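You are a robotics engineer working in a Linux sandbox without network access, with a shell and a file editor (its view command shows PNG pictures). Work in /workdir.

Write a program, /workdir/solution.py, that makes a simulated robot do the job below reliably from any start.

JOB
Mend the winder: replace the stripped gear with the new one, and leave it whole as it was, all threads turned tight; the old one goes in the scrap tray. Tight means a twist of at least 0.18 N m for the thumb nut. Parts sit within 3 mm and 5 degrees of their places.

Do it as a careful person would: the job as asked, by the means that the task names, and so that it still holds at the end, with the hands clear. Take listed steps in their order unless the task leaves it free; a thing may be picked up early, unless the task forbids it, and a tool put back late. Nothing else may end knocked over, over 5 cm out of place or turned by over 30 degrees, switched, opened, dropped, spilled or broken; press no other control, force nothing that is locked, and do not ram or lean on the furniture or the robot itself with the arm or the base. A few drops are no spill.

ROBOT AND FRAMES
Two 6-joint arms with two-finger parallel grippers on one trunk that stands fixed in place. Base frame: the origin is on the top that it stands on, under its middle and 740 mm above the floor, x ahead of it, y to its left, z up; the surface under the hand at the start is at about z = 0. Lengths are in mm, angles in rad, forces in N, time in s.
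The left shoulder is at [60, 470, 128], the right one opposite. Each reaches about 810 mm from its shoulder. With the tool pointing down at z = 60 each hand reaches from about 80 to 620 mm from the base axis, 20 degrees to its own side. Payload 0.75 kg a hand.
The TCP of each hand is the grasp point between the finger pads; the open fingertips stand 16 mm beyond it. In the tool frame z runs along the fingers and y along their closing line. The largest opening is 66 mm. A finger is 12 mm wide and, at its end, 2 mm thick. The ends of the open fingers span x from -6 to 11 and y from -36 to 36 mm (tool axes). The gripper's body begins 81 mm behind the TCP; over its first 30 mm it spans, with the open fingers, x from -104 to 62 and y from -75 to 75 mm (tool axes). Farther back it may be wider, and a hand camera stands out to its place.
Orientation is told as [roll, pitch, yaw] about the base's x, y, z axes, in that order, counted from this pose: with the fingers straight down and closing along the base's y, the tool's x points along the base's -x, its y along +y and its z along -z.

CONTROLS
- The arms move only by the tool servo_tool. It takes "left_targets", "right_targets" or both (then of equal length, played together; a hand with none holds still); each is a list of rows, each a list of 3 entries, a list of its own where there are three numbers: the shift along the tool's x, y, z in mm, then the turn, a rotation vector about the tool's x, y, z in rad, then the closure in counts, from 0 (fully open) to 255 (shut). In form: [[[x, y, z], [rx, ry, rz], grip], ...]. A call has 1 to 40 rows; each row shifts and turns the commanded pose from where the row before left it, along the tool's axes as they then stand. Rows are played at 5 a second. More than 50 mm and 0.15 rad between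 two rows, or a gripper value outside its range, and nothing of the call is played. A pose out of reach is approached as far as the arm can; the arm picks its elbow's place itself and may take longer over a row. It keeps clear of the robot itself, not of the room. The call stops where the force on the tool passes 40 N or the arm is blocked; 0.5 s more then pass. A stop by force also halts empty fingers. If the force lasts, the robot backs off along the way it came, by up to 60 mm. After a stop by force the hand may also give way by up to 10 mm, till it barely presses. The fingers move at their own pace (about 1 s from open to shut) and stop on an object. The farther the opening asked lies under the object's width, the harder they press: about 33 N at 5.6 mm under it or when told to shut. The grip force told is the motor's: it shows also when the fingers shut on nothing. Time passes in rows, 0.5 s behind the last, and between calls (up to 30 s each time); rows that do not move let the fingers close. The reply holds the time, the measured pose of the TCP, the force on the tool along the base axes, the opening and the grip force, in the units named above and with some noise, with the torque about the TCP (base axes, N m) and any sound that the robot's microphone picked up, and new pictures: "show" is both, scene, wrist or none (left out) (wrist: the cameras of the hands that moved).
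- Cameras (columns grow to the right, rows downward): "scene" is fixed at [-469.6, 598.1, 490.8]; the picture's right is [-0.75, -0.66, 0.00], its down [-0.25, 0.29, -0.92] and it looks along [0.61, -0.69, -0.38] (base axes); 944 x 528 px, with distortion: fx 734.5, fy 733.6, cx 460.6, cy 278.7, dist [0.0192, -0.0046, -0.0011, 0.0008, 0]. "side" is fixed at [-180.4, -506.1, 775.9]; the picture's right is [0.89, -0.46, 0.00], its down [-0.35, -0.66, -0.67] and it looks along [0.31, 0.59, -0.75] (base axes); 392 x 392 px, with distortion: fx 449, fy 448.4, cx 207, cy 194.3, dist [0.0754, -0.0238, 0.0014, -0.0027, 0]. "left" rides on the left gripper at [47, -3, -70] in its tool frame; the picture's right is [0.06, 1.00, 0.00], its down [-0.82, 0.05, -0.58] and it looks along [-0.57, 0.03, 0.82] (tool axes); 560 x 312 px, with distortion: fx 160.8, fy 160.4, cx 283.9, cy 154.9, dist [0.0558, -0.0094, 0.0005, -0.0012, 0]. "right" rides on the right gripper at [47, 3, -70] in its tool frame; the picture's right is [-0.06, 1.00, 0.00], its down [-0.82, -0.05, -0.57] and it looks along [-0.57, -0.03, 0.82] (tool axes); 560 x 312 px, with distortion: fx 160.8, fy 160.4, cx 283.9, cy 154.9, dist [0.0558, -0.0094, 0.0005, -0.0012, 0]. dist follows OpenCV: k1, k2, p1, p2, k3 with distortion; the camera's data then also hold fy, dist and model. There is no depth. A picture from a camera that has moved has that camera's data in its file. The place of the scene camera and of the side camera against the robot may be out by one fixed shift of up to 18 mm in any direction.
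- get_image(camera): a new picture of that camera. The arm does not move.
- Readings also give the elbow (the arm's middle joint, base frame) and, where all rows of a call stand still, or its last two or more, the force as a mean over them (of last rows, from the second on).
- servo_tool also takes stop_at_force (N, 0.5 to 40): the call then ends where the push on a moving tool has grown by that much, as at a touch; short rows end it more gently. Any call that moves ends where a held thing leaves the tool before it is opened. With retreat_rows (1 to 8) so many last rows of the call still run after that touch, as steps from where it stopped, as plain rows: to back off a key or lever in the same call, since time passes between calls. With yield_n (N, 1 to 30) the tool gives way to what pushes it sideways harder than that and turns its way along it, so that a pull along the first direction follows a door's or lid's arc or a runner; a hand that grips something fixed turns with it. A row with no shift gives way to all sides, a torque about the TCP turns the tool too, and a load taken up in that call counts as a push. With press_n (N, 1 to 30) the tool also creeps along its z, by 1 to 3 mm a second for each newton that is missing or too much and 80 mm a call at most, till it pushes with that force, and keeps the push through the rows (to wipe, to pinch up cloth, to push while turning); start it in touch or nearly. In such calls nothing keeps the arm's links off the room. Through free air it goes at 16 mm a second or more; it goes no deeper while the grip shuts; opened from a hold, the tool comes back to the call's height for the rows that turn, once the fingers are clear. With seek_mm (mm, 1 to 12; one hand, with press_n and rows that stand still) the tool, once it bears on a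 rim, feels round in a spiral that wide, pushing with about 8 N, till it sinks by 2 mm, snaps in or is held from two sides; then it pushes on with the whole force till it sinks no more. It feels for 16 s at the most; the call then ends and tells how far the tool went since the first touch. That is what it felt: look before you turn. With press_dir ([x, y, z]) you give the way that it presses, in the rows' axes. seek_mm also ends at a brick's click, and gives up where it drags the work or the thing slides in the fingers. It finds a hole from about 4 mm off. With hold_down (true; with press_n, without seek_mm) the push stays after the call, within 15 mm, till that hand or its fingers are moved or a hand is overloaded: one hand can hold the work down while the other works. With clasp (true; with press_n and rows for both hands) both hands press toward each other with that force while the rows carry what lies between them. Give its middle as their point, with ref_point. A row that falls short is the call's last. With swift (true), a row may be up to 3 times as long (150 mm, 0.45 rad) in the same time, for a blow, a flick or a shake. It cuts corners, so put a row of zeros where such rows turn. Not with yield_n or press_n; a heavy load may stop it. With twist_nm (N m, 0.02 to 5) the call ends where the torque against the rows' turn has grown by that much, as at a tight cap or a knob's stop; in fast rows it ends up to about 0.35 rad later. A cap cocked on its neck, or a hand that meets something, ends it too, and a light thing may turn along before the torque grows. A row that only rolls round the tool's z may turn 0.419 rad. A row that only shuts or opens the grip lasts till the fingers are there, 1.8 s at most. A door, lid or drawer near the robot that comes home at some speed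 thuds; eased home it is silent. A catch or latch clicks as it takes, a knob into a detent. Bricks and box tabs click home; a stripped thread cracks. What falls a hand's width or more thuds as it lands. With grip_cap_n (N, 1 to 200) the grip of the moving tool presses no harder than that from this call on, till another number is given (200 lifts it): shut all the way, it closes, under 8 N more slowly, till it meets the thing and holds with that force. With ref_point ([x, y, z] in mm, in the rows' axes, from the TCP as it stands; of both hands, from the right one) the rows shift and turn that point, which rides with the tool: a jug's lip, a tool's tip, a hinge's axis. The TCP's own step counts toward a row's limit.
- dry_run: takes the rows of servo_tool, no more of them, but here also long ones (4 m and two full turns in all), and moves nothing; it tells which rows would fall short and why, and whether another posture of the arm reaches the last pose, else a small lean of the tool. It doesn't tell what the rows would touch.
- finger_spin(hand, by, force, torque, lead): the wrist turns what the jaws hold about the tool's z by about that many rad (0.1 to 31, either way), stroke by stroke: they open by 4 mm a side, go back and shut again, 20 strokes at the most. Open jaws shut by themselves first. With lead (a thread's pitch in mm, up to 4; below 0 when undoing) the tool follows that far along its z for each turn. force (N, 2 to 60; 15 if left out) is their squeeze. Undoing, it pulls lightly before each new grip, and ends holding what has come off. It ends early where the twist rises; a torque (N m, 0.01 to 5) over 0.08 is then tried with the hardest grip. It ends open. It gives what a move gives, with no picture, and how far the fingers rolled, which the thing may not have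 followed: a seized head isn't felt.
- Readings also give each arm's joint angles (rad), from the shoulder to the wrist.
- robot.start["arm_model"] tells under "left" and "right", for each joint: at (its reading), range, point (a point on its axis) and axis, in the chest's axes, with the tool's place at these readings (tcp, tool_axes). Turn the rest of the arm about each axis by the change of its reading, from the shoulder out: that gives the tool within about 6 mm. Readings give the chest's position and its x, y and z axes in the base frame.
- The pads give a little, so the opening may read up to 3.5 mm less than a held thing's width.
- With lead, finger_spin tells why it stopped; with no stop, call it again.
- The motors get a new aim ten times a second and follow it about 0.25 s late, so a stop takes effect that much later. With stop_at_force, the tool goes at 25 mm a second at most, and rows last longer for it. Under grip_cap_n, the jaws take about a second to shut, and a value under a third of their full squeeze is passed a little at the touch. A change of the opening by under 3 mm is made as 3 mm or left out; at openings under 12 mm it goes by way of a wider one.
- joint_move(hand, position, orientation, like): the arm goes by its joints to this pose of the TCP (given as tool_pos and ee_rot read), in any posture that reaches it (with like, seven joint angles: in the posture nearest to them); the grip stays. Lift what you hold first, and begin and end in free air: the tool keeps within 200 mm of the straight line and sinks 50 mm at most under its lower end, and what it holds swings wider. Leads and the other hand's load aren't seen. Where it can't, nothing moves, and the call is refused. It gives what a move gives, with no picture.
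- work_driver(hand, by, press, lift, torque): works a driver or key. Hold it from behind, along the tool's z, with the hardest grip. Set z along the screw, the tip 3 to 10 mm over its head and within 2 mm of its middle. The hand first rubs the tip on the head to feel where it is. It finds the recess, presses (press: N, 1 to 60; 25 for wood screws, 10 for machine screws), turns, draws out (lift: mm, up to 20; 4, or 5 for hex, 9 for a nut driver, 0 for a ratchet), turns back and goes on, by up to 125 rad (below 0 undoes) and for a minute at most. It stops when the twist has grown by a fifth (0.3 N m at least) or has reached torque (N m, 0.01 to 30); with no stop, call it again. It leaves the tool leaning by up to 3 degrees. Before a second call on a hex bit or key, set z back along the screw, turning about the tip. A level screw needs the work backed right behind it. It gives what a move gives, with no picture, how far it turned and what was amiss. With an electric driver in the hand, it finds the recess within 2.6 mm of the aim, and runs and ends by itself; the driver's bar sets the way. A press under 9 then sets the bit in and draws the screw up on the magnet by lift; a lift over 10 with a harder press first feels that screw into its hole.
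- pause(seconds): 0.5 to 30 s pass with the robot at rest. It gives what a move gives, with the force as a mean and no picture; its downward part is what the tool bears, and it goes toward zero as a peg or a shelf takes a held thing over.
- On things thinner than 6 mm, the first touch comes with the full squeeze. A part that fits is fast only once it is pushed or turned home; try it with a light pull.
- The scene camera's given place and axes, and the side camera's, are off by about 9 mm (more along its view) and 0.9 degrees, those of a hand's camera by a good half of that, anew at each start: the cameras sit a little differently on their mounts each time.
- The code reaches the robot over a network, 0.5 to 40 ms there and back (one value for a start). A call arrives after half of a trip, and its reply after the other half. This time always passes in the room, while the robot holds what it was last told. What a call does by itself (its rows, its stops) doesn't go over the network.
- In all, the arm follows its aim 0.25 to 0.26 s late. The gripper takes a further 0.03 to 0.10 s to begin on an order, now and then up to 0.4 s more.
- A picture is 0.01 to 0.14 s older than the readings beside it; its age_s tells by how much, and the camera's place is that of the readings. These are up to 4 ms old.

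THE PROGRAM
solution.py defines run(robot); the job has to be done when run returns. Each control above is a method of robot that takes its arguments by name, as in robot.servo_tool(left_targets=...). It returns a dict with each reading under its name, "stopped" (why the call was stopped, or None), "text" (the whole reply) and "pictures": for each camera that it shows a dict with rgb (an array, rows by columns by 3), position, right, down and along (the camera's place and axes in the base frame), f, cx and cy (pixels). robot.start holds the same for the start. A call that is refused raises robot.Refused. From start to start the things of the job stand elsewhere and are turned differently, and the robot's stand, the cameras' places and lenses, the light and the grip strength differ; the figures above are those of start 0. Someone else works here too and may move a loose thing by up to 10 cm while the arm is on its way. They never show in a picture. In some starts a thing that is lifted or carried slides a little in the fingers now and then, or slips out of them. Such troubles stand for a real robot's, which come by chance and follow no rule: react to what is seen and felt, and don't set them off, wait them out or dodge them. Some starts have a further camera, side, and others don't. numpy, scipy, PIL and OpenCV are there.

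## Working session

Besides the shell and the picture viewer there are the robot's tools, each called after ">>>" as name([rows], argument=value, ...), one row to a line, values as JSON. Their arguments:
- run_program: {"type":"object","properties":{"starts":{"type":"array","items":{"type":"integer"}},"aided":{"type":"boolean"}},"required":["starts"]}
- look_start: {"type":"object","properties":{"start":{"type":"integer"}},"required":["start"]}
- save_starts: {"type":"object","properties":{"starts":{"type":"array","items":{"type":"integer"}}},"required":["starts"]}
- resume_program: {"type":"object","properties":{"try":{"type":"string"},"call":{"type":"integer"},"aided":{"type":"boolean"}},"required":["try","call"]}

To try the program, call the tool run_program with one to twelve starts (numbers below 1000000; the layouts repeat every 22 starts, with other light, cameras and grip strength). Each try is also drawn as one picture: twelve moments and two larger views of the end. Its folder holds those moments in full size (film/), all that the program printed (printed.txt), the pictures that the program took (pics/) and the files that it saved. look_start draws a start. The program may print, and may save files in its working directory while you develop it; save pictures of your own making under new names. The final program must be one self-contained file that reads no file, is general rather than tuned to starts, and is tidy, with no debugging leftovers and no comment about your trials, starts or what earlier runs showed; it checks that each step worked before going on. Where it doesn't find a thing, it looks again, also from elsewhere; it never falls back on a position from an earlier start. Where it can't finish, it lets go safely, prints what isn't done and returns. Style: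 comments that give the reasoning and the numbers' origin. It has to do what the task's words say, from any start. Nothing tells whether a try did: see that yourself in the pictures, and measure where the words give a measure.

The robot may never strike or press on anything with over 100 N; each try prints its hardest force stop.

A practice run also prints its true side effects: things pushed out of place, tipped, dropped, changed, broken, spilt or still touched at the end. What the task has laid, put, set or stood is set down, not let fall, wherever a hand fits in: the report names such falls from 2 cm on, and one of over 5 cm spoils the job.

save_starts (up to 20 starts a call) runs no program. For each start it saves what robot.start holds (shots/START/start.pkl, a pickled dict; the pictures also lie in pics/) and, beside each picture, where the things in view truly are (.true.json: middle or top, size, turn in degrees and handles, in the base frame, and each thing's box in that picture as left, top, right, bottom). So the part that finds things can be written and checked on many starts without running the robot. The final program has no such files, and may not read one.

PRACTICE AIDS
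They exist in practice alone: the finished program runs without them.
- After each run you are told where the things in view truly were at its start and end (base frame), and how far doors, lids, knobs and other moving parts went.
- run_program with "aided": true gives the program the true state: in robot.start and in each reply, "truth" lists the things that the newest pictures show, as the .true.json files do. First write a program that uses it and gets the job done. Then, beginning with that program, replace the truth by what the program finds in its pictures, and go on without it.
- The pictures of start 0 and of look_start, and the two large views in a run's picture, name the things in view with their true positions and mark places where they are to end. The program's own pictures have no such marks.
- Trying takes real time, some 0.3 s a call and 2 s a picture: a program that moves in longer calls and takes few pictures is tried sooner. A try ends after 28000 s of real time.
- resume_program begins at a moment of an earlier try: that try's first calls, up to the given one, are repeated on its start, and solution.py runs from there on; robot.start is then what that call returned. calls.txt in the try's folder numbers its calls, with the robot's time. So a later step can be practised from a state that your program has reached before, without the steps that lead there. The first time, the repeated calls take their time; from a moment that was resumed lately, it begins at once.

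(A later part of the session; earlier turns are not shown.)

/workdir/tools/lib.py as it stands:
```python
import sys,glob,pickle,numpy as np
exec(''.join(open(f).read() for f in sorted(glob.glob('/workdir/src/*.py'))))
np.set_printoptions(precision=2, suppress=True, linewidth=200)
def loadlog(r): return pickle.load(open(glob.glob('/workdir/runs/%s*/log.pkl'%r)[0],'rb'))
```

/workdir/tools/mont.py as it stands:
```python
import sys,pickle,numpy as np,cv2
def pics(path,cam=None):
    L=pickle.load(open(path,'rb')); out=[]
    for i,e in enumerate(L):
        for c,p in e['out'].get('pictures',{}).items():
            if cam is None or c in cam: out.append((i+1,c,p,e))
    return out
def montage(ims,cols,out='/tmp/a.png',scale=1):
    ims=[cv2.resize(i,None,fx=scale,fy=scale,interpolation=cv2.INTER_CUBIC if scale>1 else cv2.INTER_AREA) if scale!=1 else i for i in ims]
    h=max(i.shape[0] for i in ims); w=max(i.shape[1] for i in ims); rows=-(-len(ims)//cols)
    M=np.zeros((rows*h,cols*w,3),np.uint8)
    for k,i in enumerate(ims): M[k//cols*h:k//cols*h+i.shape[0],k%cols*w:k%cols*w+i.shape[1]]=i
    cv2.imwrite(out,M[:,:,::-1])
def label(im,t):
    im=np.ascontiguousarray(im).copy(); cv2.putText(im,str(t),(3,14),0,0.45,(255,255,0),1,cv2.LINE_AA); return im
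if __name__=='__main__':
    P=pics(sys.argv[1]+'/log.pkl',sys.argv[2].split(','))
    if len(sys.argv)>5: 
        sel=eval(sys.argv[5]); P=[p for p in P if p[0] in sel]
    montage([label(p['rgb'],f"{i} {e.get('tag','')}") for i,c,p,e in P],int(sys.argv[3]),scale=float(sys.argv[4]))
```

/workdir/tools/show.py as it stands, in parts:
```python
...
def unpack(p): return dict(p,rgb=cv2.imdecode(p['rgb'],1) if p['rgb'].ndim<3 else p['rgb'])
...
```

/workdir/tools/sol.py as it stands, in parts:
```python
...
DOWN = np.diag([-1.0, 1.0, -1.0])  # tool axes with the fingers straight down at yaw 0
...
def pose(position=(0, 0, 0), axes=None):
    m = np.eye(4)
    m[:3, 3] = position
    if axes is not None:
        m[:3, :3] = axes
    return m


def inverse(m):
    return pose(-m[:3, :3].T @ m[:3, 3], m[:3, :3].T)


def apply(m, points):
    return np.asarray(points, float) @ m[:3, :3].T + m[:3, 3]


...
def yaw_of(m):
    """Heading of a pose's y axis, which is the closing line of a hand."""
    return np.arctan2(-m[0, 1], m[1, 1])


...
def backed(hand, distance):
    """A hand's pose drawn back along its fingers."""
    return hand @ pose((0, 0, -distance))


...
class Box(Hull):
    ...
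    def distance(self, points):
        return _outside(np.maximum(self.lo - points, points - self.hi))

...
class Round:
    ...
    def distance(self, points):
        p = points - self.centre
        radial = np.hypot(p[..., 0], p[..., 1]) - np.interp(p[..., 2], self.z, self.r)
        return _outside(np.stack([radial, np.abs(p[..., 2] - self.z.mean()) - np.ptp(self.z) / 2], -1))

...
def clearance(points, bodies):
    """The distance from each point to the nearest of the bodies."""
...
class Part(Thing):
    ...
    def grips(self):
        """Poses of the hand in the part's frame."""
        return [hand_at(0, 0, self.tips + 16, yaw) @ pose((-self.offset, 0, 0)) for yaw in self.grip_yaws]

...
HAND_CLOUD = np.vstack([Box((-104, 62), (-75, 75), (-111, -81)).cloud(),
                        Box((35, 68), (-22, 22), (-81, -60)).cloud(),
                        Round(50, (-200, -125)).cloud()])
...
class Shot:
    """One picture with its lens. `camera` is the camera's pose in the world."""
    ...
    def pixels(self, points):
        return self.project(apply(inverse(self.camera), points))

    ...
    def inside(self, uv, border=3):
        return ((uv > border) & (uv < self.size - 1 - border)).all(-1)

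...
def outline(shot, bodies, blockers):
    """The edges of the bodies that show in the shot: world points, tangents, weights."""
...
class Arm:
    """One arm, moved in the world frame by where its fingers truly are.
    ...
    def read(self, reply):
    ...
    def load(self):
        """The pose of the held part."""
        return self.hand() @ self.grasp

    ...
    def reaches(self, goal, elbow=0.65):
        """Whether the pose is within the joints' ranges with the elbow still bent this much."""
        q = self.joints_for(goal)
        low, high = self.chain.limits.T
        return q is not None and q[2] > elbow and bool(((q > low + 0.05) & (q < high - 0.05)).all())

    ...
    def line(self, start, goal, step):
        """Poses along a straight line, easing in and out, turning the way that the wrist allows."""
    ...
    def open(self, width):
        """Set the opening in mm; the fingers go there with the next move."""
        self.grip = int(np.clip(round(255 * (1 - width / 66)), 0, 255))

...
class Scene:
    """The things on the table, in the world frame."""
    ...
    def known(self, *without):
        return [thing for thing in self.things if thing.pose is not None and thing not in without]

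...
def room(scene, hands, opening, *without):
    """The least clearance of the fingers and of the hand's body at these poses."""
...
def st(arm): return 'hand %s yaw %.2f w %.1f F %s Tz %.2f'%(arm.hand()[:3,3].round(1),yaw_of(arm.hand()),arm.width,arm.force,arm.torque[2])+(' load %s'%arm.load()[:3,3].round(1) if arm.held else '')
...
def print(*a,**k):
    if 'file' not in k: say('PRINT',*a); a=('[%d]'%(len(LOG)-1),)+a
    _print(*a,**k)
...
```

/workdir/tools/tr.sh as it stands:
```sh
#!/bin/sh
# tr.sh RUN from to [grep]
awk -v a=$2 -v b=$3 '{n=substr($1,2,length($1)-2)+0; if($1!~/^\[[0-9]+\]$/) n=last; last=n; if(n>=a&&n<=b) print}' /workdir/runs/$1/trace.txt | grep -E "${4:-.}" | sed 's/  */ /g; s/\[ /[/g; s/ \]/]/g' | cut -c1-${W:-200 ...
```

```bash
cd /workdir; W=200 tools/tr.sh 018_start10 242 383 "grasp|settle| >|roll|fingers|PRINT|====|track|load|press" | sed 's/miss \[[^]]*\] hand \[[^]]*\]//' | cut -c1-175 | head -120
```

```text
[242] track thumb nut True 0.87/59 [-0.2 0.2 57.5] yaw 0.0 tilt 0.4 | TRUE [0. 0. 65.] yaw 70 tilt 0 z [59.0, 71.0]
[242] ===== fitting the crank t=516
[243] track crank True 0.79/129 [-99.7 150.3 4.1] yaw 2.7 tilt 19.6 | TRUE [-101. 177. 20.] yaw 3 tilt 17 z [-13.0, 52.0]
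[244] track crank True 0.65/128 [-100. 151.1 4.1] yaw 2.0 tilt 18.8 | TRUE [-101. 177. 20.] yaw 3 tilt 17 z [-13.0, 52.0]
[248] settle 1.8 hand [-101.7 161.9 41.1] yaw -1.24 w 39.9 F [-0.7 -2.6 -7.4] Tz -0.03
[249] track crank True 0.61/126 [-99.7 150.5 3.5] yaw 6.1 tilt 17.1 | TRUE [-101. 177. 20.] yaw 3 tilt 17 z [-13.0, 52.0]
[253] settle 1.3 hand [-100.4 153.9 24.1] yaw -1.21 w 39.9 F [2.8 -3.2 -2.1] Tz 0.02
[254] fingers 0 gf 33.2 hand [-100.1 153.5 24.3] yaw -1.22 w 22.4 F [-0.3 -0.9 -0.2] Tz 0.01
[255] move 1  yaw -1.18 w 22.4 F [-0.1 -1.9 -10.7] Tz 0.07 load [-101.8 148.5 22.1]
[255] grasp crank 0.21 in hand [0.2 -0.1 22.2] lean [14. 0.4] w 22.4 load [-100.8 145.7 21.5] yaw 7.0 tilt 31.2 | TRUE [-103. 174. 28.] yaw 1 tilt 37 z [-12.0, 68.0]
[256] move 2  yaw -1.31 w 22.4 F [-6.7 10.9 -3.5] Tz 0.08 load [2.6 64.9 94.2]
[256] grasp crank 0.26 in hand [0.2 -0.1 22.2] lean [14. 0.4] w 22.4 load [2.7 64.7 94.5] yaw -0.4 tilt 3.2 | TRUE [6. 86. 114.] yaw -5 tilt 7 z [86.0, 142.0]
[257] move 1  yaw -1.29 w 22.4 F [1.4 -1.6 4.9] Tz -0.05 load [-2.8 61.5 79.4]
[257] grasp crank 0.16 in hand [0.2 -0.1 22.2] lean [14.1 0.5] w 22.4 load [-3.1 61.7 79.1] yaw 0.7 tilt 2.0 | TRUE [0. 83. 99.] yaw -4 tilt 6 z [72.0, 126.0]
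[262] settle 1.0 hand [1.7 54.1 101.8] yaw -1.30 w 22.4 F [1.3 -0.1 -0.4] Tz -0.03 load [0.3 59.5 80.3]
[263] move 1  yaw -1.31 w 22.4 F [2.2 -8.4 21.] Tz -0.01 load [0.8 57.8 76.5]
[264] > the left tool went since the first touch: [-1.1, 3.9, -10.4]
[264] > stopped in row 3 (left hand): it sank and bears again, or is held from two sides; the commanded pose is now the measured one
[265] move 1  yaw -1.33 w 22.4 F [-7.4 14. 5.7] Tz -0.02 load [0.1 59.9 65.9]
[266] grasp crank 0.25 in hand [0.4 -0.2 21.8] lean [13.5 0.5] w 22.4 load [0.2 60. 66.6] yaw -1.9 tilt 0.6 | TRUE [3. 80. 89.] yaw -6 tilt 1 z [65.0, 113.0]
[267] roll 0.03 True hand [1.5 54.3 87.6] yaw -1.30 w 22.4 F [-7.2 13.8 5.3] Tz -0.07 load [0.1 60. 66.6]
[269] fingers 39.8 gf 0.0 hand [2.9 55.4 88.2] yaw -1.33 w 39.5 F [-4.5 7.1 -3.8] Tz 0.02
[270] track crank True 0.68/108 [-0.1 60.4 66.1] yaw -4.2 tilt 1.6 | TRUE [2. 83. 87.] yaw -5 tilt 6 z [60.0, 114.0]
[271] PRINT While fitting the crank: the crank does not sit right.
[272] fingers 52 gf 0.0 hand [0.6 39.9 138.] yaw -1.39 w 52.4 F [-1.9 1.8 2.] Tz 0.04
[276] track crank True 0.59/143 [0.1 60.2 63.2] yaw -4.7 tilt 1.0 | TRUE [2. 83. 87.] yaw -5 tilt 6 z [60.0, 114.0]
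[277] track crank True 0.49/142 [0.1 60.4 62.7] yaw -4.8 tilt 1.0 | TRUE [2. 83. 87.] yaw -5 tilt 6 z [60.0, 114.0]
[281] settle 1.0 hand [-1.1 62.4 99.9] yaw 1.23 w 39.5 F [-3. 7. 0.5] Tz -0.06
[282] track crank True 0.49/134 [-0.2 60.3 62.5] yaw -4.7 tilt 0.9 | TRUE [2. 83. 87.] yaw -5 tilt 6 z [60.0, 114.0]
[285] settle 0.6 hand [0.8 62.5 82.8] yaw 1.23 w 39.5 F [-0.1 0.6 -3.5] Tz -0.02
[286] fingers 0 gf 32.8 hand [0.2 61.9 82.9] yaw 1.23 w 22.0 F [-0.2 2.3 -0.9] Tz 0.04
[287] move 1  yaw 1.22 w 22.0 F [0.7 -1. -8.2] Tz 0.05 load [2.5 60.8 91.6]
[287] grasp crank 0.30 in hand [-0.2 -0.1 19.2] lean [-3.5 0.5] w 22.0 load [2.5 62.2 92.7] yaw -4.9 tilt 4.0 | TRUE [4. 83. 117.] yaw -6 tilt 6 z [90.0, 143.0]
[288] move 1  yaw 1.31 w 22.0 F [-5.7 9.8 -2.3] Tz 0.00 load [0.2 58.9 93.8]
[288] grasp crank 0.61 in hand [0.6 -0. 18.3] lean [-4.3 0.8] w 22.0 load [0.2 58. 94.6] yaw -0.2 tilt 0.9 | TRUE [1. 78. 119.] yaw -1 tilt 2 z [94.0, 144.0]
[289] move 1  yaw 1.32 w 22.0 F [-0.4 -0.7 5.2] Tz -0.02 load [3.6 61.4 80.8]
[289] grasp crank 0.63 in hand [0.5 -0.1 18.3] lean [-4.3 1.] w 22.0 load [3.9 61.3 80.7] yaw 0.6 tilt 0.3 | TRUE [4. 81. 106.] yaw 0 tilt 1 z [81.0, 130.0]
[294] settle 2.6 hand [0.8 59.1 99.2] yaw 1.27 w 22.0 F [-2.2 2.7 -2.7] Tz 0.00 load [0.6 60. 80.9]
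[295] move 1  yaw 1.31 w 21.7 F [2.3 -4.5 18.9] Tz -0.10 load [0.6 58.7 73.7]
[296] > the left tool went since the first touch: [-1.6, 2.0, -10.4]
[296] > stopped in row 3 (left hand): it sank and bears again, or is held from two sides; the commanded pose is now the measured one
[297] move 1  yaw 1.28 w 21.3 F [-9.7 12.5 -1.9] Tz -0.03 load [1.2 60.2 65.5]
[298] grasp crank 0.26 in hand [0.4 0. 18.5] lean [-5.2 1.2] w 21.3 load [1.1 60.4 65.2] yaw 0.9 tilt 1.6 | TRUE [0. 79. 93.] yaw 3 tilt 5 z [67.0, 120.0]
[299] roll -0.02 True hand [1.3 59.5 83.7] yaw 1.28 w 21.3 F [-8.4 8.5 1.5] Tz 0.02 load [1.1 60.4 65.2]
[301] fingers 39.8 gf 0.1 hand [2.7 60. 84.1] yaw 1.27 w 39.5 F [-2.4 1.6 -4.5] Tz 0.03
[302] track crank True 0.47/136 [-0.5 60.2 65.5] yaw 0.3 tilt 1.2 | TRUE [-6. 82. 87.] yaw 13 tilt 6 z [60.0, 114.0]
[305] settle 0.6 hand [1.2 64.3 103.7] yaw 1.26 w 0.0 F [1.2 -0.7 4.6] Tz 0.00
[307] press hand [2.9 63. 100.9] yaw 1.22 w 0.0 F [1.6 -2.3 16.7] Tz 0.02
[308] press hand [3.5 62.7 100.8] yaw 1.22 w 0.0 F [0.2 -0.4 20.1] Tz -0.07
[309] press hand [4. 62.4 100.2] yaw 1.22 w 0.0 F [0.3 -0.1 22.] Tz -0.08
[310] press hand [4.1 62.4 100.] yaw 1.22 w 0.0 F [0.6 -1. 29.1] Tz -0.07
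[311] press hand [4.1 62.4 100.] yaw 1.22 w 0.0 F [1. 0.7 32.6] Tz -0.08
[312] press hand [4.1 62.4 99.9] yaw 1.22 w 0.0 F [-0.2 1.8 39.1] Tz -0.08
[314] track crank True 0.58/142 [-0.2 60.3 63.7] yaw -0.8 tilt 0.8 | TRUE [0. 83. 87.] yaw -1 tilt 6 z [60.0, 114.0]
[314] PRINT While fitting the crank: the crank has not snapped home.
[315] fingers 52 gf 0.1 hand [2. 64.1 141.7] yaw 1.25 w 52.1 F [0.3 -0.5 -7.5] Tz -0.04
[320] settle 0.7 hand [1.8 64.5 103.7] yaw 1.24 w 0.0 F [0.5 0.7 4.9] Tz -0.02
[322] press hand [3.6 63.1 101.] yaw 1.21 w 0.0 F [0.1 0.2 19.1] Tz -0.05
[323] press hand [3.7 62.8 100.4] yaw 1.21 w 0.0 F [-0.3 0.8 22.9] Tz 0.00
[324] press hand [4.1 62.5 100.] yaw 1.21 w 0.0 F [1.7 -0.8 28.4] Tz -0.04
[325] press hand [4.1 62.5 99.9] yaw 1.21 w 0.0 F [1.6 -1.1 33.1] Tz -0.05
[326] press hand [4.1 62.5 99.8] yaw 1.21 w 0.0 F [1. 1. 38.4] Tz -0.04
[328] track crank True 0.52/135 [-0. 60.3 64.6] yaw -5.2 tilt 0.6 | TRUE [3. 83. 87.] yaw -8 tilt 6 z [60.0, 114.0]
[328] PRINT While fitting the crank: the crank has not snapped home.
[329] fingers 52 gf 0.1 hand [1.1 63. 141.] yaw 1.24 w 52.1 F [-0.4 1. -7.2] Tz -0.02
[333] track crank True 0.64/143 [-0. 60.4 63.2] yaw -7.3 tilt 0.8 | TRUE [3. 83. 87.] yaw -8 tilt 6 z [60.0, 114.0]
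[334] track crank True 0.50/135 [-0.1 60.4 63.] yaw -7.5 tilt 1.0 | TRUE [3. 83. 87.] yaw -8 tilt 6 z [60.0, 114.0]
[335] settle 0.5 hand [0.7 63.2 101.4] yaw 1.18 w 39.9 F [0.7 0.3 -3.7] Tz -0.05
[336] track crank True 0.49/139 [0. 60.3 62.2] yaw -8.0 tilt 1.2 | TRUE [3. 83. 87.] yaw -8 tilt 6 z [60.0, 114.0]
[338] settle 0.8 hand [1.1 62.2 83.1] yaw 1.18 w 39.9 F [3.1 -6. 1.5] Tz 0.01
[339] fingers 0 gf 33.6 hand [1.2 62.5 83.1] yaw 1.18 w 21.7 F [-0.4 -0.2 0.1] Tz 0.04
[340] move 1  yaw 1.16 w 21.7 F [0.2 -1.3 -9.3] Tz 0.00 load [1.5 61.4 91.]
[340] grasp crank 0.32 in hand [2.7 0.1 17.8] lean [-11.1 -0.1] w 21.7 load [1.1 61.3 94.1] yaw -6.6 tilt 10.9 | TRUE [4. 84. 117.] yaw -5 tilt 5 z [90.0, 144.0]
[341] move 1  yaw 1.28 w 21.7 F [-5.1 10.5 -2.5] Tz -0.04 load [0.8 60.3 93.7]
[341] grasp crank 0.25 in hand [1.9 0.1 17.] lean [-0.3 0.2] w 21.7 load [0.9 60.9 94.5] yaw 2.7 tilt 10.8 | TRUE [0. 79. 120.] yaw 1 tilt 6 z [93.0, 147.0]
[342] move 1  yaw 1.22 w 21.7 F [6.1 -12.8 -0.1] Tz -0.04 load [2.7 61.3 79.3]
[342] grasp crank 0.25 in hand [2. -0. 16.4] lean [2. 0.1] w 21.7 load [3.1 61.2 80.] yaw -0.1 tilt 2.4 | TRUE [4. 83. 102.] yaw -2 tilt 5 z [75.0, 128.0]
[345] settle 0.5 hand [1. 62.2 96.1] yaw 1.22 w 21.7 F [1.5 -2.2 0.] Tz 0.02 load [0.3 59.8 79.7]
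[346] move 1  yaw 1.22 w 21.7 F [-0.7 -1.7 5.3] Tz 0.00 load [0.5 60.3 70.5]
[347] move 1  yaw 1.23 w 21.7 F [-0.7 2.2 10.] Tz -0.03 load [-0. 59.8 65.9]
[348] grasp crank 0.30 in hand [2.2 0. 16.1] lean [1.2 0.] w 21.7 load [0. 59.6 66.2] yaw 0.3 tilt 1.0 | TRUE [1. 83. 87.] yaw -1 tilt 8 z [59.0, 115.0]
[350] fingers 39.8 gf 0.0 hand [0.6 62.5 82.2] yaw 1.23 w 39.5 F [3.5 -4.7 0.2] Tz -0.04
[351] track crank True 0.62/143 [-0.3 60.4 63.8] yaw 3.3 tilt 1.1 | TRUE [-2. 83. 87.] yaw 4 tilt 6 z [61.0, 114.0]
[352] PRINT While fitting the crank: the crank does not sit right.
[353] fingers 52 gf 0.1 hand [1.7 64.7 136.] yaw 1.23 w 51.7 F [-0.2 1.5 2.6] Tz 0.00
[357] track crank True 0.60/130 [-0.2 60.1 64.5] yaw 3.8 tilt 0.8 | TRUE [-2. 83. 87.] yaw 4 tilt 6 z [61.0, 114.0]
[358] track crank True 0.55/129 [-0.3 60.1 64.4] yaw 3.6 tilt 1.1 | TRUE [-2. 83. 87.] yaw 4 tilt 6 z [61.0, 114.0]
[358] settle 0.8 hand [-0.6 58.9 103.9] yaw -1.23 w 39.5 F [0.2 -1.2 6.3] Tz -0.02
[359] track crank True 0.50/126 [-0.3 60.1 64.6] yaw 3.5 tilt 0.5 | TRUE [-2. 83. 87.] yaw 4 tilt 6 z [61.0, 114.0]
[361] settle 0.3 hand [0.2 58.3 84.8] yaw -1.25 w 39.5 F [0.6 -0.7 0.3] Tz 0.01
[362] fingers 0 gf 33.1 hand [0.6 58.5 84.8] yaw -1.25 w 22.0 F [-0.5 -2. -0.3] Tz 0.02
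[363] move 1  yaw -1.25 w 22.0 F [1.3 -1. -8.9] Tz 0.03 load [0.2 61. 91.7]
[363] grasp crank 0.26 in hand [0.4 0.1 19.1] lean [10.4 -0.6] w 22.0 load [0.6 59.5 92.9] yaw 3.1 tilt 10.6 | TRUE [-2. 84. 115.] yaw 5 tilt 7 z [87.0, 142.0]
[364] move 1  yaw -1.31 w 22.0 F [-5. 10.5 -2.3] Tz 0.11 load [0.1 60.2 94.2]
[364] grasp crank 0.69 in hand [0.3 0.3 18.9] lean [10.6 -1.1] w 22.0 load [0.4 60.2 94.2] yaw -0.4 tilt 0.3 | TRUE [1. 81. 120.] yaw 1 tilt 4 z [94.0, 146.0]
[365] move 1  yaw -1.30 w 22.0 F [-0.1 -1. 4.3] Tz -0.02 load [0.9 60.4 79.4]
[365] grasp crank 0.73 in hand [0.3 0.4 18.8] lean [10.5 -1.4] w 22.0 load [1.1 60.4 79.6] yaw 0.4 tilt 0.4 | TRUE [1. 81. 105.] yaw 2 tilt 5 z [79.0, 132.0]
[366] settle 0.6 hand [0.8 56.1 97.5] yaw -1.30 w 22.0 F [3.3 -6.1 -0.2] Tz 0.01 load [-0.3 59.8 79.1]
[367] move 1  yaw -1.30 w 22.0 F [0.9 -2.1 5.5] Tz 0.03 load [0.1 59.6 70.4]
[368] move 1  yaw -1.30 w 22.0 F [1.1 -3.3 12.7] Tz 0.04 load [0.8 58.9 64.6]
[369] grasp crank 0.74 in hand [0.2 0.4 18.8] lean [10.7 -1.4] w 22.0 load [0.9 58.8 64.8] yaw -0.0 tilt 0.4 | TRUE [1. 80. 90.] yaw 1 tilt 4 z [64.0, 116.0]
[371] fingers 39.8 gf 0.1 hand [2. 55.3 83.4] yaw -1.30 w 40.3 F [2.3 -2.8 0.5] Tz -0.02
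[372] track crank True 0.61/115 [-0.4 60.4 65.2] yaw -0.3 tilt 1.2 | TRUE [0. 83. 87.] yaw -1 tilt 6 z [60.0, 114.0]
[376] settle 0.8 hand [1.8 55.5 103.5] yaw -1.30 w 0.0 F [1. -3.2 -1.9] Tz -0.02
[378] press hand [1.8 54.5 101.3] yaw -1.30 w 0.0 F [4. -5.6 17.7] Tz 0.05
[379] press hand [2.1 54. 101.1] yaw -1.31 w 0.0 F [2.3 -3.2 21.2] Tz 0.02
[380] press hand [2.2 54.1 101.] yaw -1.31 w 0.0 F [3.2 -3.4 24.5] Tz 0.02
[381] > heard: snap
[381] press hand [2.1 54.4 100.5] yaw -1.31 w 0.0 F [0.1 -0.1 26.9] Tz -0.05
[383] track crank True 0.87/128 [-0.2 59.9 64.5] yaw -1.5 tilt 2.7 | TRUE [0. 81. 88.] yaw -1 tilt 0 z [64.0, 111.0]
[383] ===== fitting the yarn cone t=708
```

```bash
cd /workdir; W=220 tools/tr.sh 018_start5 264 312 "grasp|settle| >|roll|fingers|PRINT|====|track|load|press" | sed 's/miss \[[^]]*\] hand \[[^]]*\]//' | cut -c1-185 ; W=220 tools/tr.sh 018_start0 445 470 "grasp|settle| >|roll|fingers|PRINT|====|track|load|press" | sed 's/miss \[[^]]*\] hand \[[^]]*\]//' | cut -c1-185;  for r in 0 5 10 13; do grep "grasp crank" runs/018_start$r/trace.txt | head -2 | cut -c1-200; done
```

```text
[264] track thumb nut True 0.81/59 [0. -0.1 57.3] yaw 0.0 tilt 0.3 | TRUE [0. 0. 65.] yaw -87 tilt 0 z [59.0, 71.0]
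[264] ===== fitting the crank t=560
[265] track crank True 0.77/130 [0.1 173.4 4.4] yaw 90.4 tilt 19.5 | TRUE [-26. 173. 20.] yaw 91 tilt 17 z [-13.0, 52.0]
[266] track crank False 0.00/0 [54.6 4.5 19.5] yaw 66.4 tilt 16.0 | TRUE [-26. 173. 20.] yaw 91 tilt 17 z [-13.0, 52.0]
[266] track crank True 0.55/132 [-0.6 172.6 4.] yaw 89.1 tilt 16.9 | TRUE [-26. 173. 20.] yaw 91 tilt 17 z [-13.0, 52.0]
[269] settle 0.9 hand [-11.3 172.4 42.] yaw 0.25 w 39.8 F [-2.2 6. 2.] Tz -0.04
[270] track crank True 0.53/127 [0.1 172.9 3.8] yaw 94.3 tilt 17.3 | TRUE [-26. 173. 20.] yaw 91 tilt 17 z [-13.0, 52.0]
[273] settle 0.5 hand [-4.5 172.8 24.2] yaw 0.33 w 39.8 F [-0.3 -1.6 -3.9] Tz 0.11
[274] fingers 0 gf 32.9 hand [-4.1 173.5 24.] yaw 0.33 w 22.4 F [-1.4 -1.4 0.9] Tz 0.04
[275] move 1  yaw 0.33 w 22.4 F [0.5 0. -11.] Tz -0.15 load [0.4 172.1 21.1]
[275] grasp crank 0.09 in hand [0.8 -0. 21.4] lean [3.9 0.4] w 22.4 load [1.6 172.8 20.5] yaw 91.7 tilt 21.0 | TRUE [-26. 172. 37.] yaw 92 tilt 17 z [5.0, 69.0]
[276] > stopped in row 6 (left hand): the held thing left the tool; the commanded pose is now the measured one
[276] PRINT While fitting the crank: the crank slipped out of the fingers.
[280] track crank True 0.86/125 [26.5 180.9 5.2] yaw 94.4 tilt 17.0 | TRUE [1. 178. 20.] yaw 95 tilt 17 z [-13.0, 52.0]
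[281] track crank True 0.86/129 [26.7 181.1 4.2] yaw 93.6 tilt 19.7 | TRUE [1. 178. 20.] yaw 95 tilt 17 z [-13.0, 52.0]
[282] track crank True 0.55/130 [25.4 180.4 4.3] yaw 92.6 tilt 16.3 | TRUE [1. 178. 20.] yaw 95 tilt 17 z [-13.0, 52.0]
[284] settle 0.9 hand [16.2 180.1 40.8] yaw 0.28 w 40.0 F [4.8 -2.5 -8.3] Tz -0.10
[285] track crank True 0.57/126 [26.9 181.1 4.2] yaw 96.1 tilt 18.1 | TRUE [1. 178. 20.] yaw 95 tilt 17 z [-13.0, 52.0]
[287] settle 0.5 hand [22.2 180.7 24.7] yaw 0.36 w 40.0 F [-4.3 4.1 3.5] Tz 0.07
[288] fingers 0 gf 32.8 hand [22.5 180.8 24.7] yaw 0.36 w 22.4 F [-3.5 3.5 5.2] Tz 0.17
[289] move 1  yaw 0.34 w 22.4 F [0. -0.1 -11.1] Tz -0.16 load [27.2 180.5 20.]
[289] grasp crank 0.12 in hand [1.3 0. 21.4] lean [3.1 0.1] w 22.4 load [28.3 181. 19.4] yaw 92.9 tilt 21.3 | TRUE [1. 178. 36.] yaw 93 tilt 17 z [3.0, 68.0]
[290] move 2  yaw -1.31 w 22.4 F [-5.8 12.7 -3.6] Tz 0.05 load [0.3 60.2 92.]
[290] grasp crank 0.17 in hand [1.5 -0. 21.4] lean [2.8 0.3] w 22.4 load [0.6 59.8 92.1] yaw -1.0 tilt 0.5 | TRUE [1. 80. 117.] yaw -1 tilt 5 z [91.0, 143.0]
[291] move 1  yaw -1.29 w 22.4 F [0.3 -1.6 5.3] Tz -0.08 load [-0.2 60.1 80.1]
[291] grasp crank 0.20 in hand [1.4 -0.1 21.4] lean [2.9 0.5] w 22.4 load [-0.1 60. 79.8] yaw 0.1 tilt 0.4 | TRUE [0. 80. 105.] yaw 0 tilt 4 z [79.0, 131.0]
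[291] settle 0.5 hand [0.6 57.6 101.2] yaw -1.29 w 22.4 F [0.3 -1.6 5.3] Tz -0.08 load [-0.1 60. 79.8]
[292] move 1  yaw -1.28 w 22.4 F [1.5 -2. 6.2] Tz 0.03 load [-0.3 60.1 69.5]
[293] move 1  yaw -1.30 w 22.4 F [0.6 -2.8 14.3] Tz 0.03 load [1.1 59. 64.7]
[294] grasp crank 0.22 in hand [1.4 -0.2 21.4] lean [2.9 0.5] w 22.4 load [1.1 58.8 64.6] yaw -0.9 tilt 0.3 | TRUE [1. 79. 90.] yaw -1 tilt 4 z [64.0, 116.0]
[295] roll 0.02 True hand [1.8 56.5 85.6] yaw -1.30 w 22.4 F [2.6 -6.6 15.7] Tz 0.01 load [1.2 58.8 64.3]
[297] fingers 39.8 gf 0.0 hand [2. 56.6 85.8] yaw -1.30 w 39.6 F [-1.3 0.3 -0.4] Tz 0.00
[298] track crank True 0.54/130 [0.2 60.2 65.2] yaw 2.9 tilt 1.1 | TRUE [-2. 83. 87.] yaw 4 tilt 6 z [60.0, 115.0]
[299] PRINT While fitting the crank: the crank does not sit right.
[300] fingers 52 gf 0.1 hand [1.8 54.3 137.9] yaw -1.31 w 51.6 F [-0.6 0.7 3.2] Tz 0.01
[304] track crank True 0.59/130 [0.5 60.2 65.1] yaw 4.1 tilt 0.6 | TRUE [-2. 83. 87.] yaw 4 tilt 6 z [60.0, 115.0]
[305] track crank True 0.49/128 [0.5 60.3 65.4] yaw 4.8 tilt 0.6 | TRUE [-2. 83. 87.] yaw 4 tilt 6 z [60.0, 115.0]
[305] settle 0.7 hand [1.9 58.3 103.6] yaw -1.24 w 39.6 F [1.6 -0.5 5.7] Tz 0.00
[306] track crank True 0.54/127 [0.6 60.2 65.5] yaw 4.8 tilt 0.5 | TRUE [-2. 83. 87.] yaw 4 tilt 6 z [60.0, 115.0]
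[309] settle 0.9 hand [0.9 58.8 85.9] yaw -1.22 w 39.6 F [1.6 -2.3 -0.4] Tz -0.03
[310] fingers 0 gf 32.8 hand [1. 58.8 85.9] yaw -1.22 w 22.4 F [1.9 -3.1 1.] Tz 0.02
[311] move 1  yaw -1.22 w 22.4 F [0.4 -0.9 -9.5] Tz 0.01 load [0.7 60. 90.1]
[311] grasp crank 0.14 in hand [1.4 -0. 20.4] lean [-0.1 0.2] w 22.4 load [0.6 60.1 90.2] yaw 4.6 tilt 0.7 | TRUE [-2. 83. 112.] yaw 4 tilt 6 z [85.0, 139.0]
[312] move 1  yaw -1.31 w 22.4 F [6.6 -8.6 -3.1] Tz 0.06 load [0.1 60.5 92.7]
[312] grasp crank 0.15 in hand [-1.5 0.3 17.5] lean [11.8 -0.2] w 22.4 load [1.2 57.7 95.5] yaw -1.1 tilt 11.7 | TRUE [0. 83. 115.] yaw -1 tilt 6 z [88.0, 142.0]
[445] track thumb nut True 0.83/59 [0.3 0.1 58.] yaw 0.6 tilt 0.4 | TRUE [0. 0. 65.] yaw -45 tilt 0 z [59.0, 71.0]
[445] ===== fitting the crank t=770
[446] track crank True 0.75/130 [56.2 167.3 5.2] yaw -90.9 tilt 18.9 | TRUE [81. 167. 20.] yaw -90 tilt 17 z [-13.0, 52.0]
[447] track crank True 0.58/129 [55.9 168. 4.2] yaw -91.8 tilt 17.5 | TRUE [81. 167. 20.] yaw -90 tilt 17 z [-13.0, 52.0]
[448] settle 0.6 hand [65. 166.8 42.7] yaw -2.91 w 39.8 F [-7.5 9.6 -1.] Tz 0.14
[449] track crank True 0.51/124 [56.2 167.5 4.2] yaw -89.4 tilt 17.8 | TRUE [81. 167. 20.] yaw -90 tilt 17 z [-13.0, 52.0]
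[451] settle 0.9 hand [60.1 167.9 23.7] yaw -2.88 w 39.8 F [-5.1 6. 1.6] Tz 0.12
[452] fingers 0 gf 32.9 hand [60.2 168.6 22.2] yaw -2.88 w 21.9 F [-4.5 5.5 1.8] Tz 0.04
[453] move 1  yaw -2.88 w 21.9 F [-0.7 -0.8 -9.6] Tz 0.13 load [56.3 168.5 22.8]
[453] grasp crank 0.64 in hand [0.1 0.1 19.6] lean [2.8 -0.4] w 21.9 load [54.6 168.2 21.9] yaw -91.6 tilt 20.9 | TRUE [82. 168. 38.] yaw -91 tilt 17 z [6.0, 71.0]
[454] move 2  yaw -1.28 w 21.9 F [-2.2 15.3 -2.] Tz -0.07 load [2.5 59.9 92.7]
[454] grasp crank 0.10 in hand [0.1 0.3 19.8] lean [3. -0.6] w 21.9 load [4. 59.9 92.7] yaw -0.1 tilt 0.8 | TRUE [3. 80. 118.] yaw 0 tilt 4 z [92.0, 144.0]
[455] move 1  yaw -1.27 w 21.9 F [0.6 -0.2 4.8] Tz -0.07 load [-0.7 58.1 79.]
[455] grasp crank 0.60 in hand [0.1 0.3 19.8] lean [2.9 -0.8] w 21.9 load [-1. 58.2 78.8] yaw 0.0 tilt 0.3 | TRUE [-1. 78. 105.] yaw 0 tilt 4 z [79.0, 131.0]
[459] settle 0.7 hand [0.3 58.9 100.6] yaw -1.28 w 21.9 F [0.6 -2.5 -8.1] Tz 0.04 load [0.1 60.2 80.8]
[460] move 1  yaw -1.27 w 21.9 F [1.4 -2.7 5.1] Tz -0.01 load [1. 58.7 70.9]
[461] move 1  yaw -1.27 w 21.9 F [0.6 -4.3 11.5] Tz -0.01 load [1.3 58.7 64.6]
[462] grasp crank 0.23 in hand [0.1 0.2 19.7] lean [3. -1.] w 21.9 load [1. 58.5 64.5] yaw -0.2 tilt 0.5 | TRUE [1. 79. 90.] yaw 0 tilt 4 z [64.0, 116.0]
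[464] fingers 39.8 gf 0.0 hand [1.3 57.6 84.7] yaw -1.27 w 39.8 F [-0.5 4.6 -3.3] Tz -0.07
[465] track crank False 0.44/129 [0.3 60.2 63.6] yaw -1.2 tilt 0.6 | TRUE [2. 83. 87.] yaw -4 tilt 6 z [60.0, 115.0]
[465] PRINT While fitting the crank: the crank is not where it was.
[466] fingers 52 gf 0.0 hand [5.8 55.9 143.] yaw -1.27 w 52.0 F [0.8 -5.2 -5.4] Tz 0.01
[42]   grasp crank 0.11 in hand [ 2.2 -0.  20.8] lean [-0.4  0. ] w 22.3 load [ 0.7 59.  94.1] yaw 0.1 tilt 0.1 | TRUE [  1.  81. 117.] yaw 0 tilt 0 z [94.0, 141.0]
[43]   grasp crank 0.10 in hand [ 2.2 -0.  20.8] lean [-0.4  0. ] w 22.3 load [ 54.6 167.9  19.3] yaw -90.1 tilt 16.1 | TRUE [ 81. 167.  35.] yaw -90 tilt 16 z [3.0, 67.0]
[45]   grasp crank 0.20 in hand [ 1.8  0.  19.9] lean [0.5 0.2] w 22.0 load [ 1.5 59.8 93.7] yaw 0.3 tilt 0.6 | TRUE [  1.  80. 118.] yaw 0 tilt 0 z [94.0, 142.0]
[47]   grasp crank 0.62 in hand [ 1.3 -0.1 20. ] lean [0.3 0.5] w 21.8 load [  1.7 171.6  20. ] yaw 92.7 tilt 16.3 | TRUE [-25. 171.  38.] yaw 93 tilt 17 z [6.0, 71.0]
[33]   grasp crank 0.21 in hand [ 3.  -0.  21.1] lean [-0.5  0.3] w 22.4 load [-0.5 60.4 92.4] yaw 0.1 tilt 0.2 | TRUE [ -1.  82. 116.] yaw 0 tilt 0 z [92.0, 140.0]
[34]   grasp crank 0.18 in hand [ 2.7  0.1 21.8] lean [-0.1  0.1] w 22.4 load [-98.7 144.4  18.9] yaw -1.3 tilt 16.5 | TRUE [-99. 171.  36.] yaw 0 tilt 16 z [4.0, 68.0]
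[41]   grasp crank 0.11 in hand [ 5.1 -0.  18.6] lean [ 3.3 -0. ] w 22.4 load [-0.6 61.7 95.6] yaw -2.5 tilt 4.0 | TRUE [  0.  81. 116.] yaw 0 tilt 0 z [93.0, 140.0]
[42]   grasp crank 0.62 in hand [ 4.3  0.  18.5] lean [ 5.4 -0.1] w 22.4 load [ 40.4 164.8  19.2] yaw -90.6 tilt 18.1 | TRUE [ 64. 165.  36.] yaw -88 tilt 12 z [5.0, 66.0]
```

```bash
cd /workdir/tools; cat > rebuild.py <<'E'
# state of a run at a call, for offline planning checks
from show import *
class Fake:
    def __init__(s,st): s.start=dict(st,pictures={c:unpack(p) for c,p in st['pictures'].items()})
def state(run,i):
    L=loadlog(run); sc=Scene(); T={t.name:t for t in sc.things}; rb=Fake(L[0]['out'])
    n=[x for e in L[:i+1] for x in e.get('notes',[]) if 'camera' in x][-1]
    sc.base=n['base']
    for k,p in n['poses'].items(): T[k].pose=T[k].last_seen=p; T[k].landmark=k in n['marks']
    arms=[Arm(rb,s) for s in('left','right')]
    for a in arms:
        a.base=sc.base; a.read([e['out'] for e in L[:i+1] if 'left_tool_pos' in e['out']][-1])
    return L,sc,arms
E
cat > t.py <<'E'
from rebuild import *
L,sc,arms=state('018_start13',127)
for t in sc.known(): print(t.name,t.pose[:3,3].round(),np.degrees(yaw_of(t.pose)).round())
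g=sc.new_gear
for a in arms:
    print(a.side,sc.distance(a,g.pose))
    for grip in g.grips()[::2]:
        h=g.pose@grip; print('%.1f'%yaw_of(h),a.reaches(h),a.reaches(backed(h,55),.5),np.round(room(sc,[backed(h,d) for d in(0,15,35,55)],g.opening,g),1),[ (t.name,round(clearance(apply(h,HAND_CLOUD),[(t.bulk,t.pose)]).min())) for t in sc.known(g) if clearance(apply(h,HAND_CLOUD),[(t.bulk,t.pose)]).min()<10])
E
python3 t.py; python3 show.py 018_start13 "[4,5,6,9]" 2 1.2
```

```text
winder [0. 0. 0.] -0.0
scrap tray [ -3. 291.  -2.] 0.0
leaflet [113. 185.   2.] -6.0
stripped gear [ -3. 290.   3.] -90.0
new gear [ 104. -109.    0.] 5.0
cover [-110.  165.    0.] -180.0
thumb nut [ 60. 203.  -1.] -3.0
crank [ 41. 162.   4.] -86.0
yarn cone [-10. 175.  -0.] -0.0
left 601.6724700539565
-3.1 False False [31.2 -4.6] [('winder', -5), ('leaflet', -2)]
-2.5 False False [23.1 -2.4] [('winder', -2)]
-2.0 False False [ 7.8 -0.3] [('winder', 0)]
-1.5 False False [15.5 -6.9] [('winder', -7), ('leaflet', 10)]
-1.0 False False [14.  -4.4] [('winder', -4), ('leaflet', 10)]
-0.4 False False [28.7 -0.1] [('winder', 0)]
0.1 False False [ 26.6 -11. ] [('winder', 2), ('leaflet', -11)]
0.6 False False [ 25.5 -12.3] [('winder', -3), ('leaflet', -12)]
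1.1 False False [ 10.4 -10.5] [('winder', -2), ('leaflet', -10)]
1.7 False False [ 15.4 -16. ] [('winder', -5), ('leaflet', -16)]
2.2 False False [ 6.3 -2.4] [('winder', -2), ('leaflet', 8)]
2.7 False False [27.9 -4.3] [('winder', -4)]
right 412.7145972509773
-3.1 True True [31.2 -4.6] [('winder', -5), ('leaflet', -2)]
-2.5 True True [23.1 -2.4] [('winder', -2)]
-2.0 False False [ 7.8 -0.3] [('winder', 0)]
-1.5 True True [15.5 -6.9] [('winder', -7), ('leaflet', 10)]
-1.0 True True [14.  -4.4] [('winder', -4), ('leaflet', 10)]
-0.4 True True [28.7 -0.1] [('winder', 0)]
0.1 True True [ 26.6 -11. ] [('winder', 2), ('leaflet', -11)]
0.6 True True [ 25.5 -12.3] [('winder', -3), ('leaflet', -12)]
1.1 True True [ 10.4 -10.5] [('winder', -2), ('leaflet', -10)]
1.7 True True [ 15.4 -16. ] [('winder', -5), ('leaflet', -16)]
2.2 True True [ 6.3 -2.4] [('winder', -2), ('leaflet', 8)]
2.7 True True [27.9 -4.3] [('winder', -4)]
```

View /tmp/a.png

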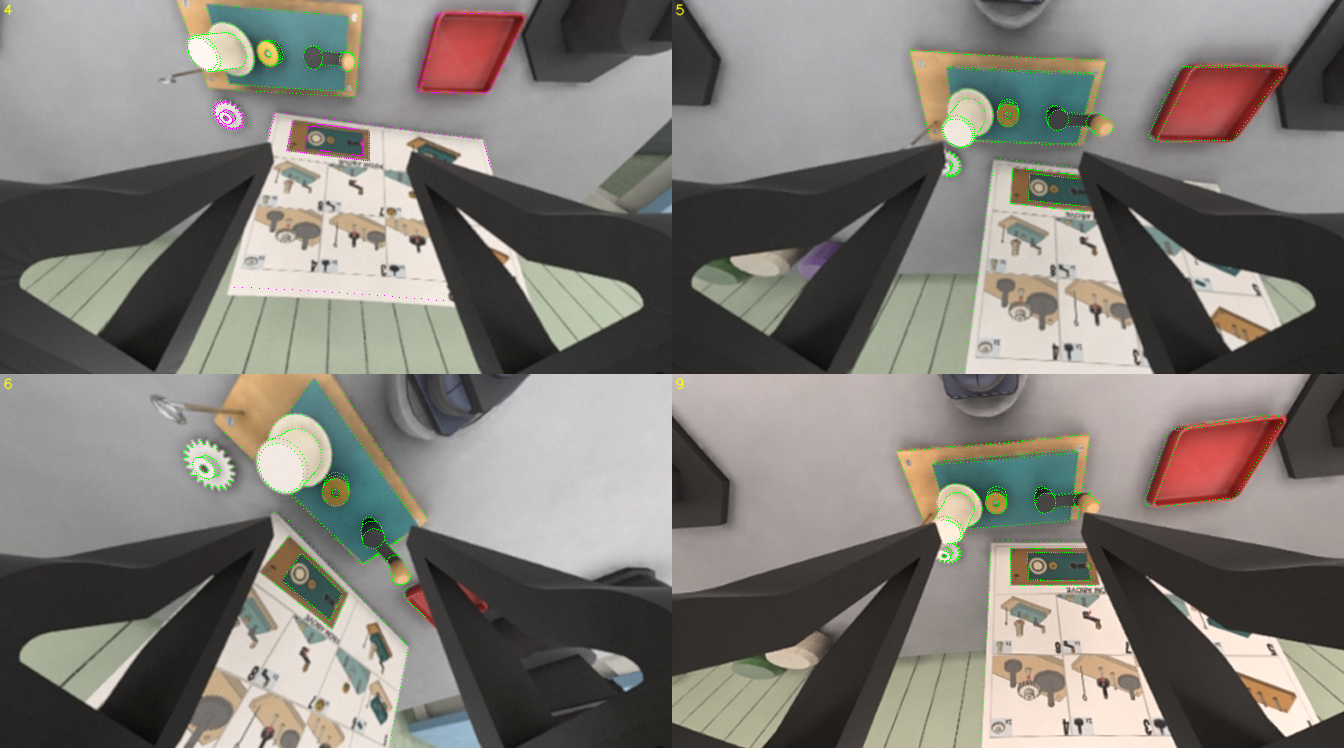

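```bash
cd /workdir/tools; cat > t.py <<'E'
from show import *
ims=[]
for k in (0,3,7,12):
    st=pickle.load(open('/workdir/shots/%d/start.pkl'%k,'rb'))
    for cam in('scene','side'):
        if cam not in st['pictures']: continue
        s=Shot(st['pictures'][cam])
        for side in('left','right'):
            m=pose(st[side+'_tool_pos'],Rotation.from_euler('xyz',st[side+'_ee_rot']).as_matrix()@DOWN)
            u=s.pixels(apply(m,(-15,0,-70)))
            if not s.inside(u,50): continue
            im=(255*(s.image/255)**.5).astype(np.uint8); K=2
            im=cv2.resize(im,None,fx=K,fy=K,interpolation=cv2.INTER_CUBIC)
            c=np.array([[x,y,-81] for x,y in((-104,-75),(62,-75),(62,75),(-104,75))],float)
            cv2.polylines(im,[(s.pixels(apply(m,c))*K).astype(np.int32)],True,(255,0,0))
            cv2.line(im,*[tuple(map(int,s.pixels(apply(m,p))*K)) for p in((0,0,-81),(62,0,-81))],(0,255,0))
            ims.append(label(cv2.getRectSubPix(im,(440,400),tuple(map(float,u*K))),'%d %s %s'%(k,cam,side)))
montage(ims[:9],3)
E
python3 t.py
```

```text
(no output)
```

View /tmp/a.png

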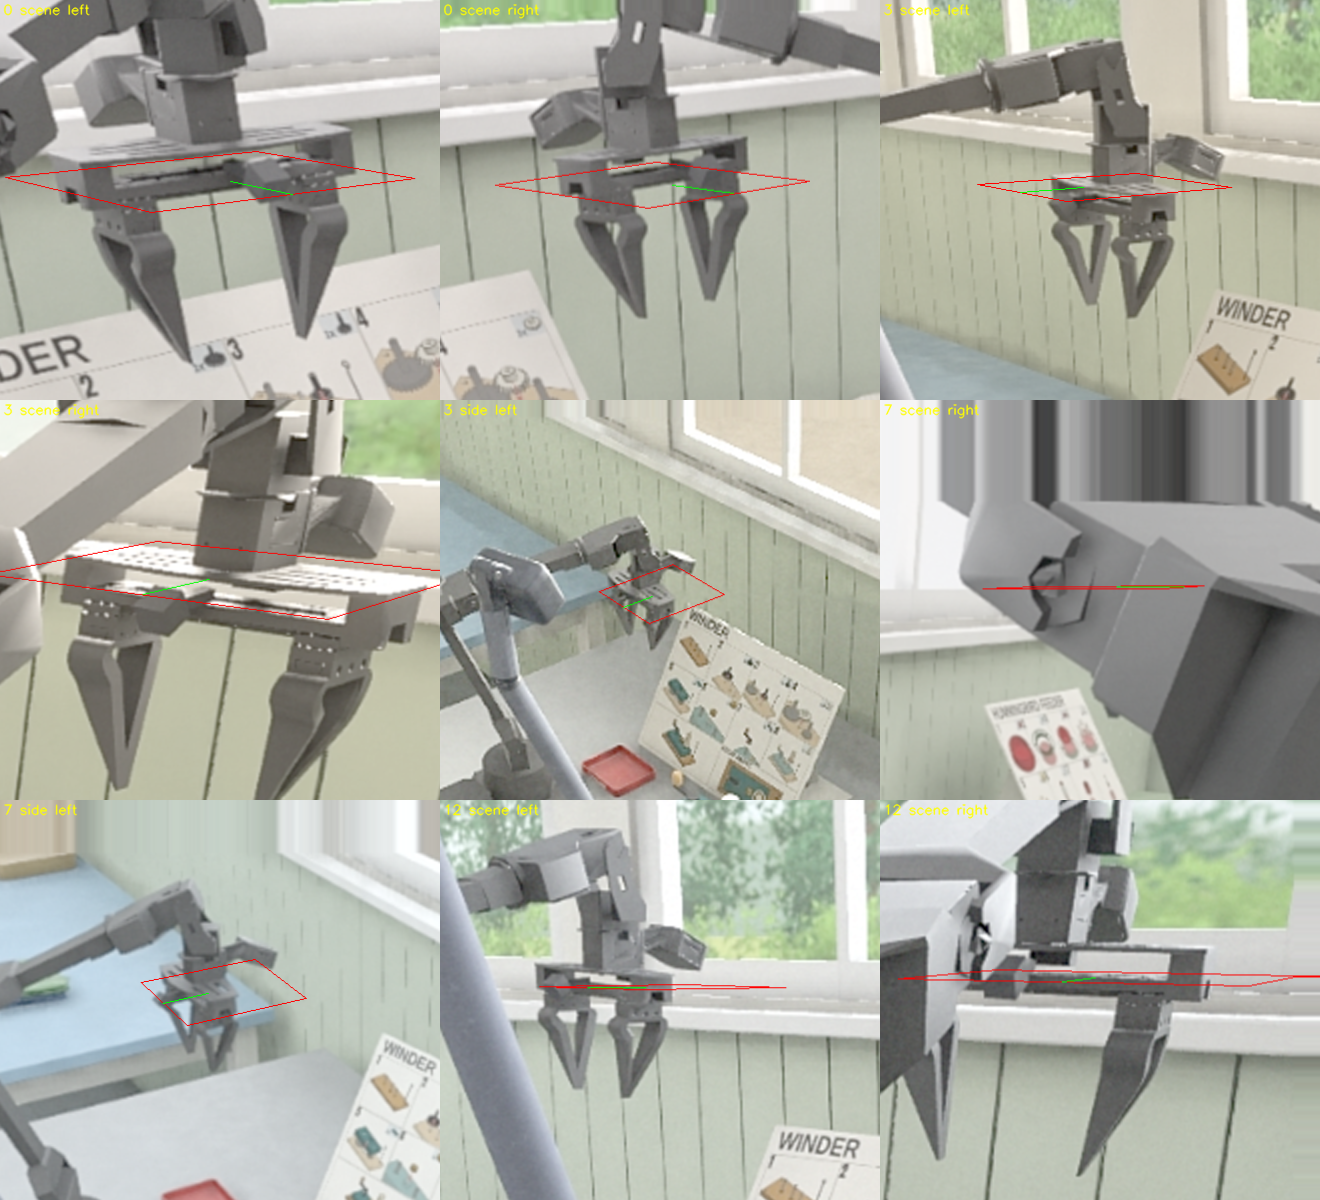

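```bash
cd /workdir/tools; cat > t.py <<'E'
from show import *
ims=[]
B=[Box((-34,30),(-75,75),(-111,-75)),Box((30,66),(-20,20),(-92,-60)),Box((-104,-30),(-28,28),(-165,-100)),Box((-34,34),(-34,34),(-230,-111))]
for k in range(0,40):
    st=pickle.load(open('/workdir/shots/%d/start.pkl'%k,'rb'))
    for cam in('scene','side'):
        if cam not in st['pictures']: continue
        s=Shot(st['pictures'][cam])
        for side in('left','right'):
            m=pose(st[side+'_tool_pos'],Rotation.from_euler('xyz',st[side+'_ee_rot']).as_matrix()@DOWN)
            u=s.pixels(apply(m,(-15,0,-90)))
            if not s.inside(u,70): continue
            d=apply(inverse(m),s.camera[:3,3]); dist=np.linalg.norm(d); d=d/dist
            if not (abs(d[1])>.85 or abs(d[2])>.6): continue
            im=(255*(s.image/255)**.5).astype(np.uint8); K=1.5*dist/s.focal[0]
            im=cv2.resize(im,None,fx=K,fy=K,interpolation=cv2.INTER_CUBIC)
            p,t,w=outline(s,[(B,m)],[])
            for v in s.pixels(p)*K: cv2.circle(im,tuple(map(int,v)),1,(255,0,0),-1)
            ims.append(label(cv2.getRectSubPix(im,(330,340),tuple(map(float,u*K))),'%d %s %s'%(k,cam,side)))
print(len(ims)); montage(ims[:12],4)
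E
python3 t.py
```

```text
12
```

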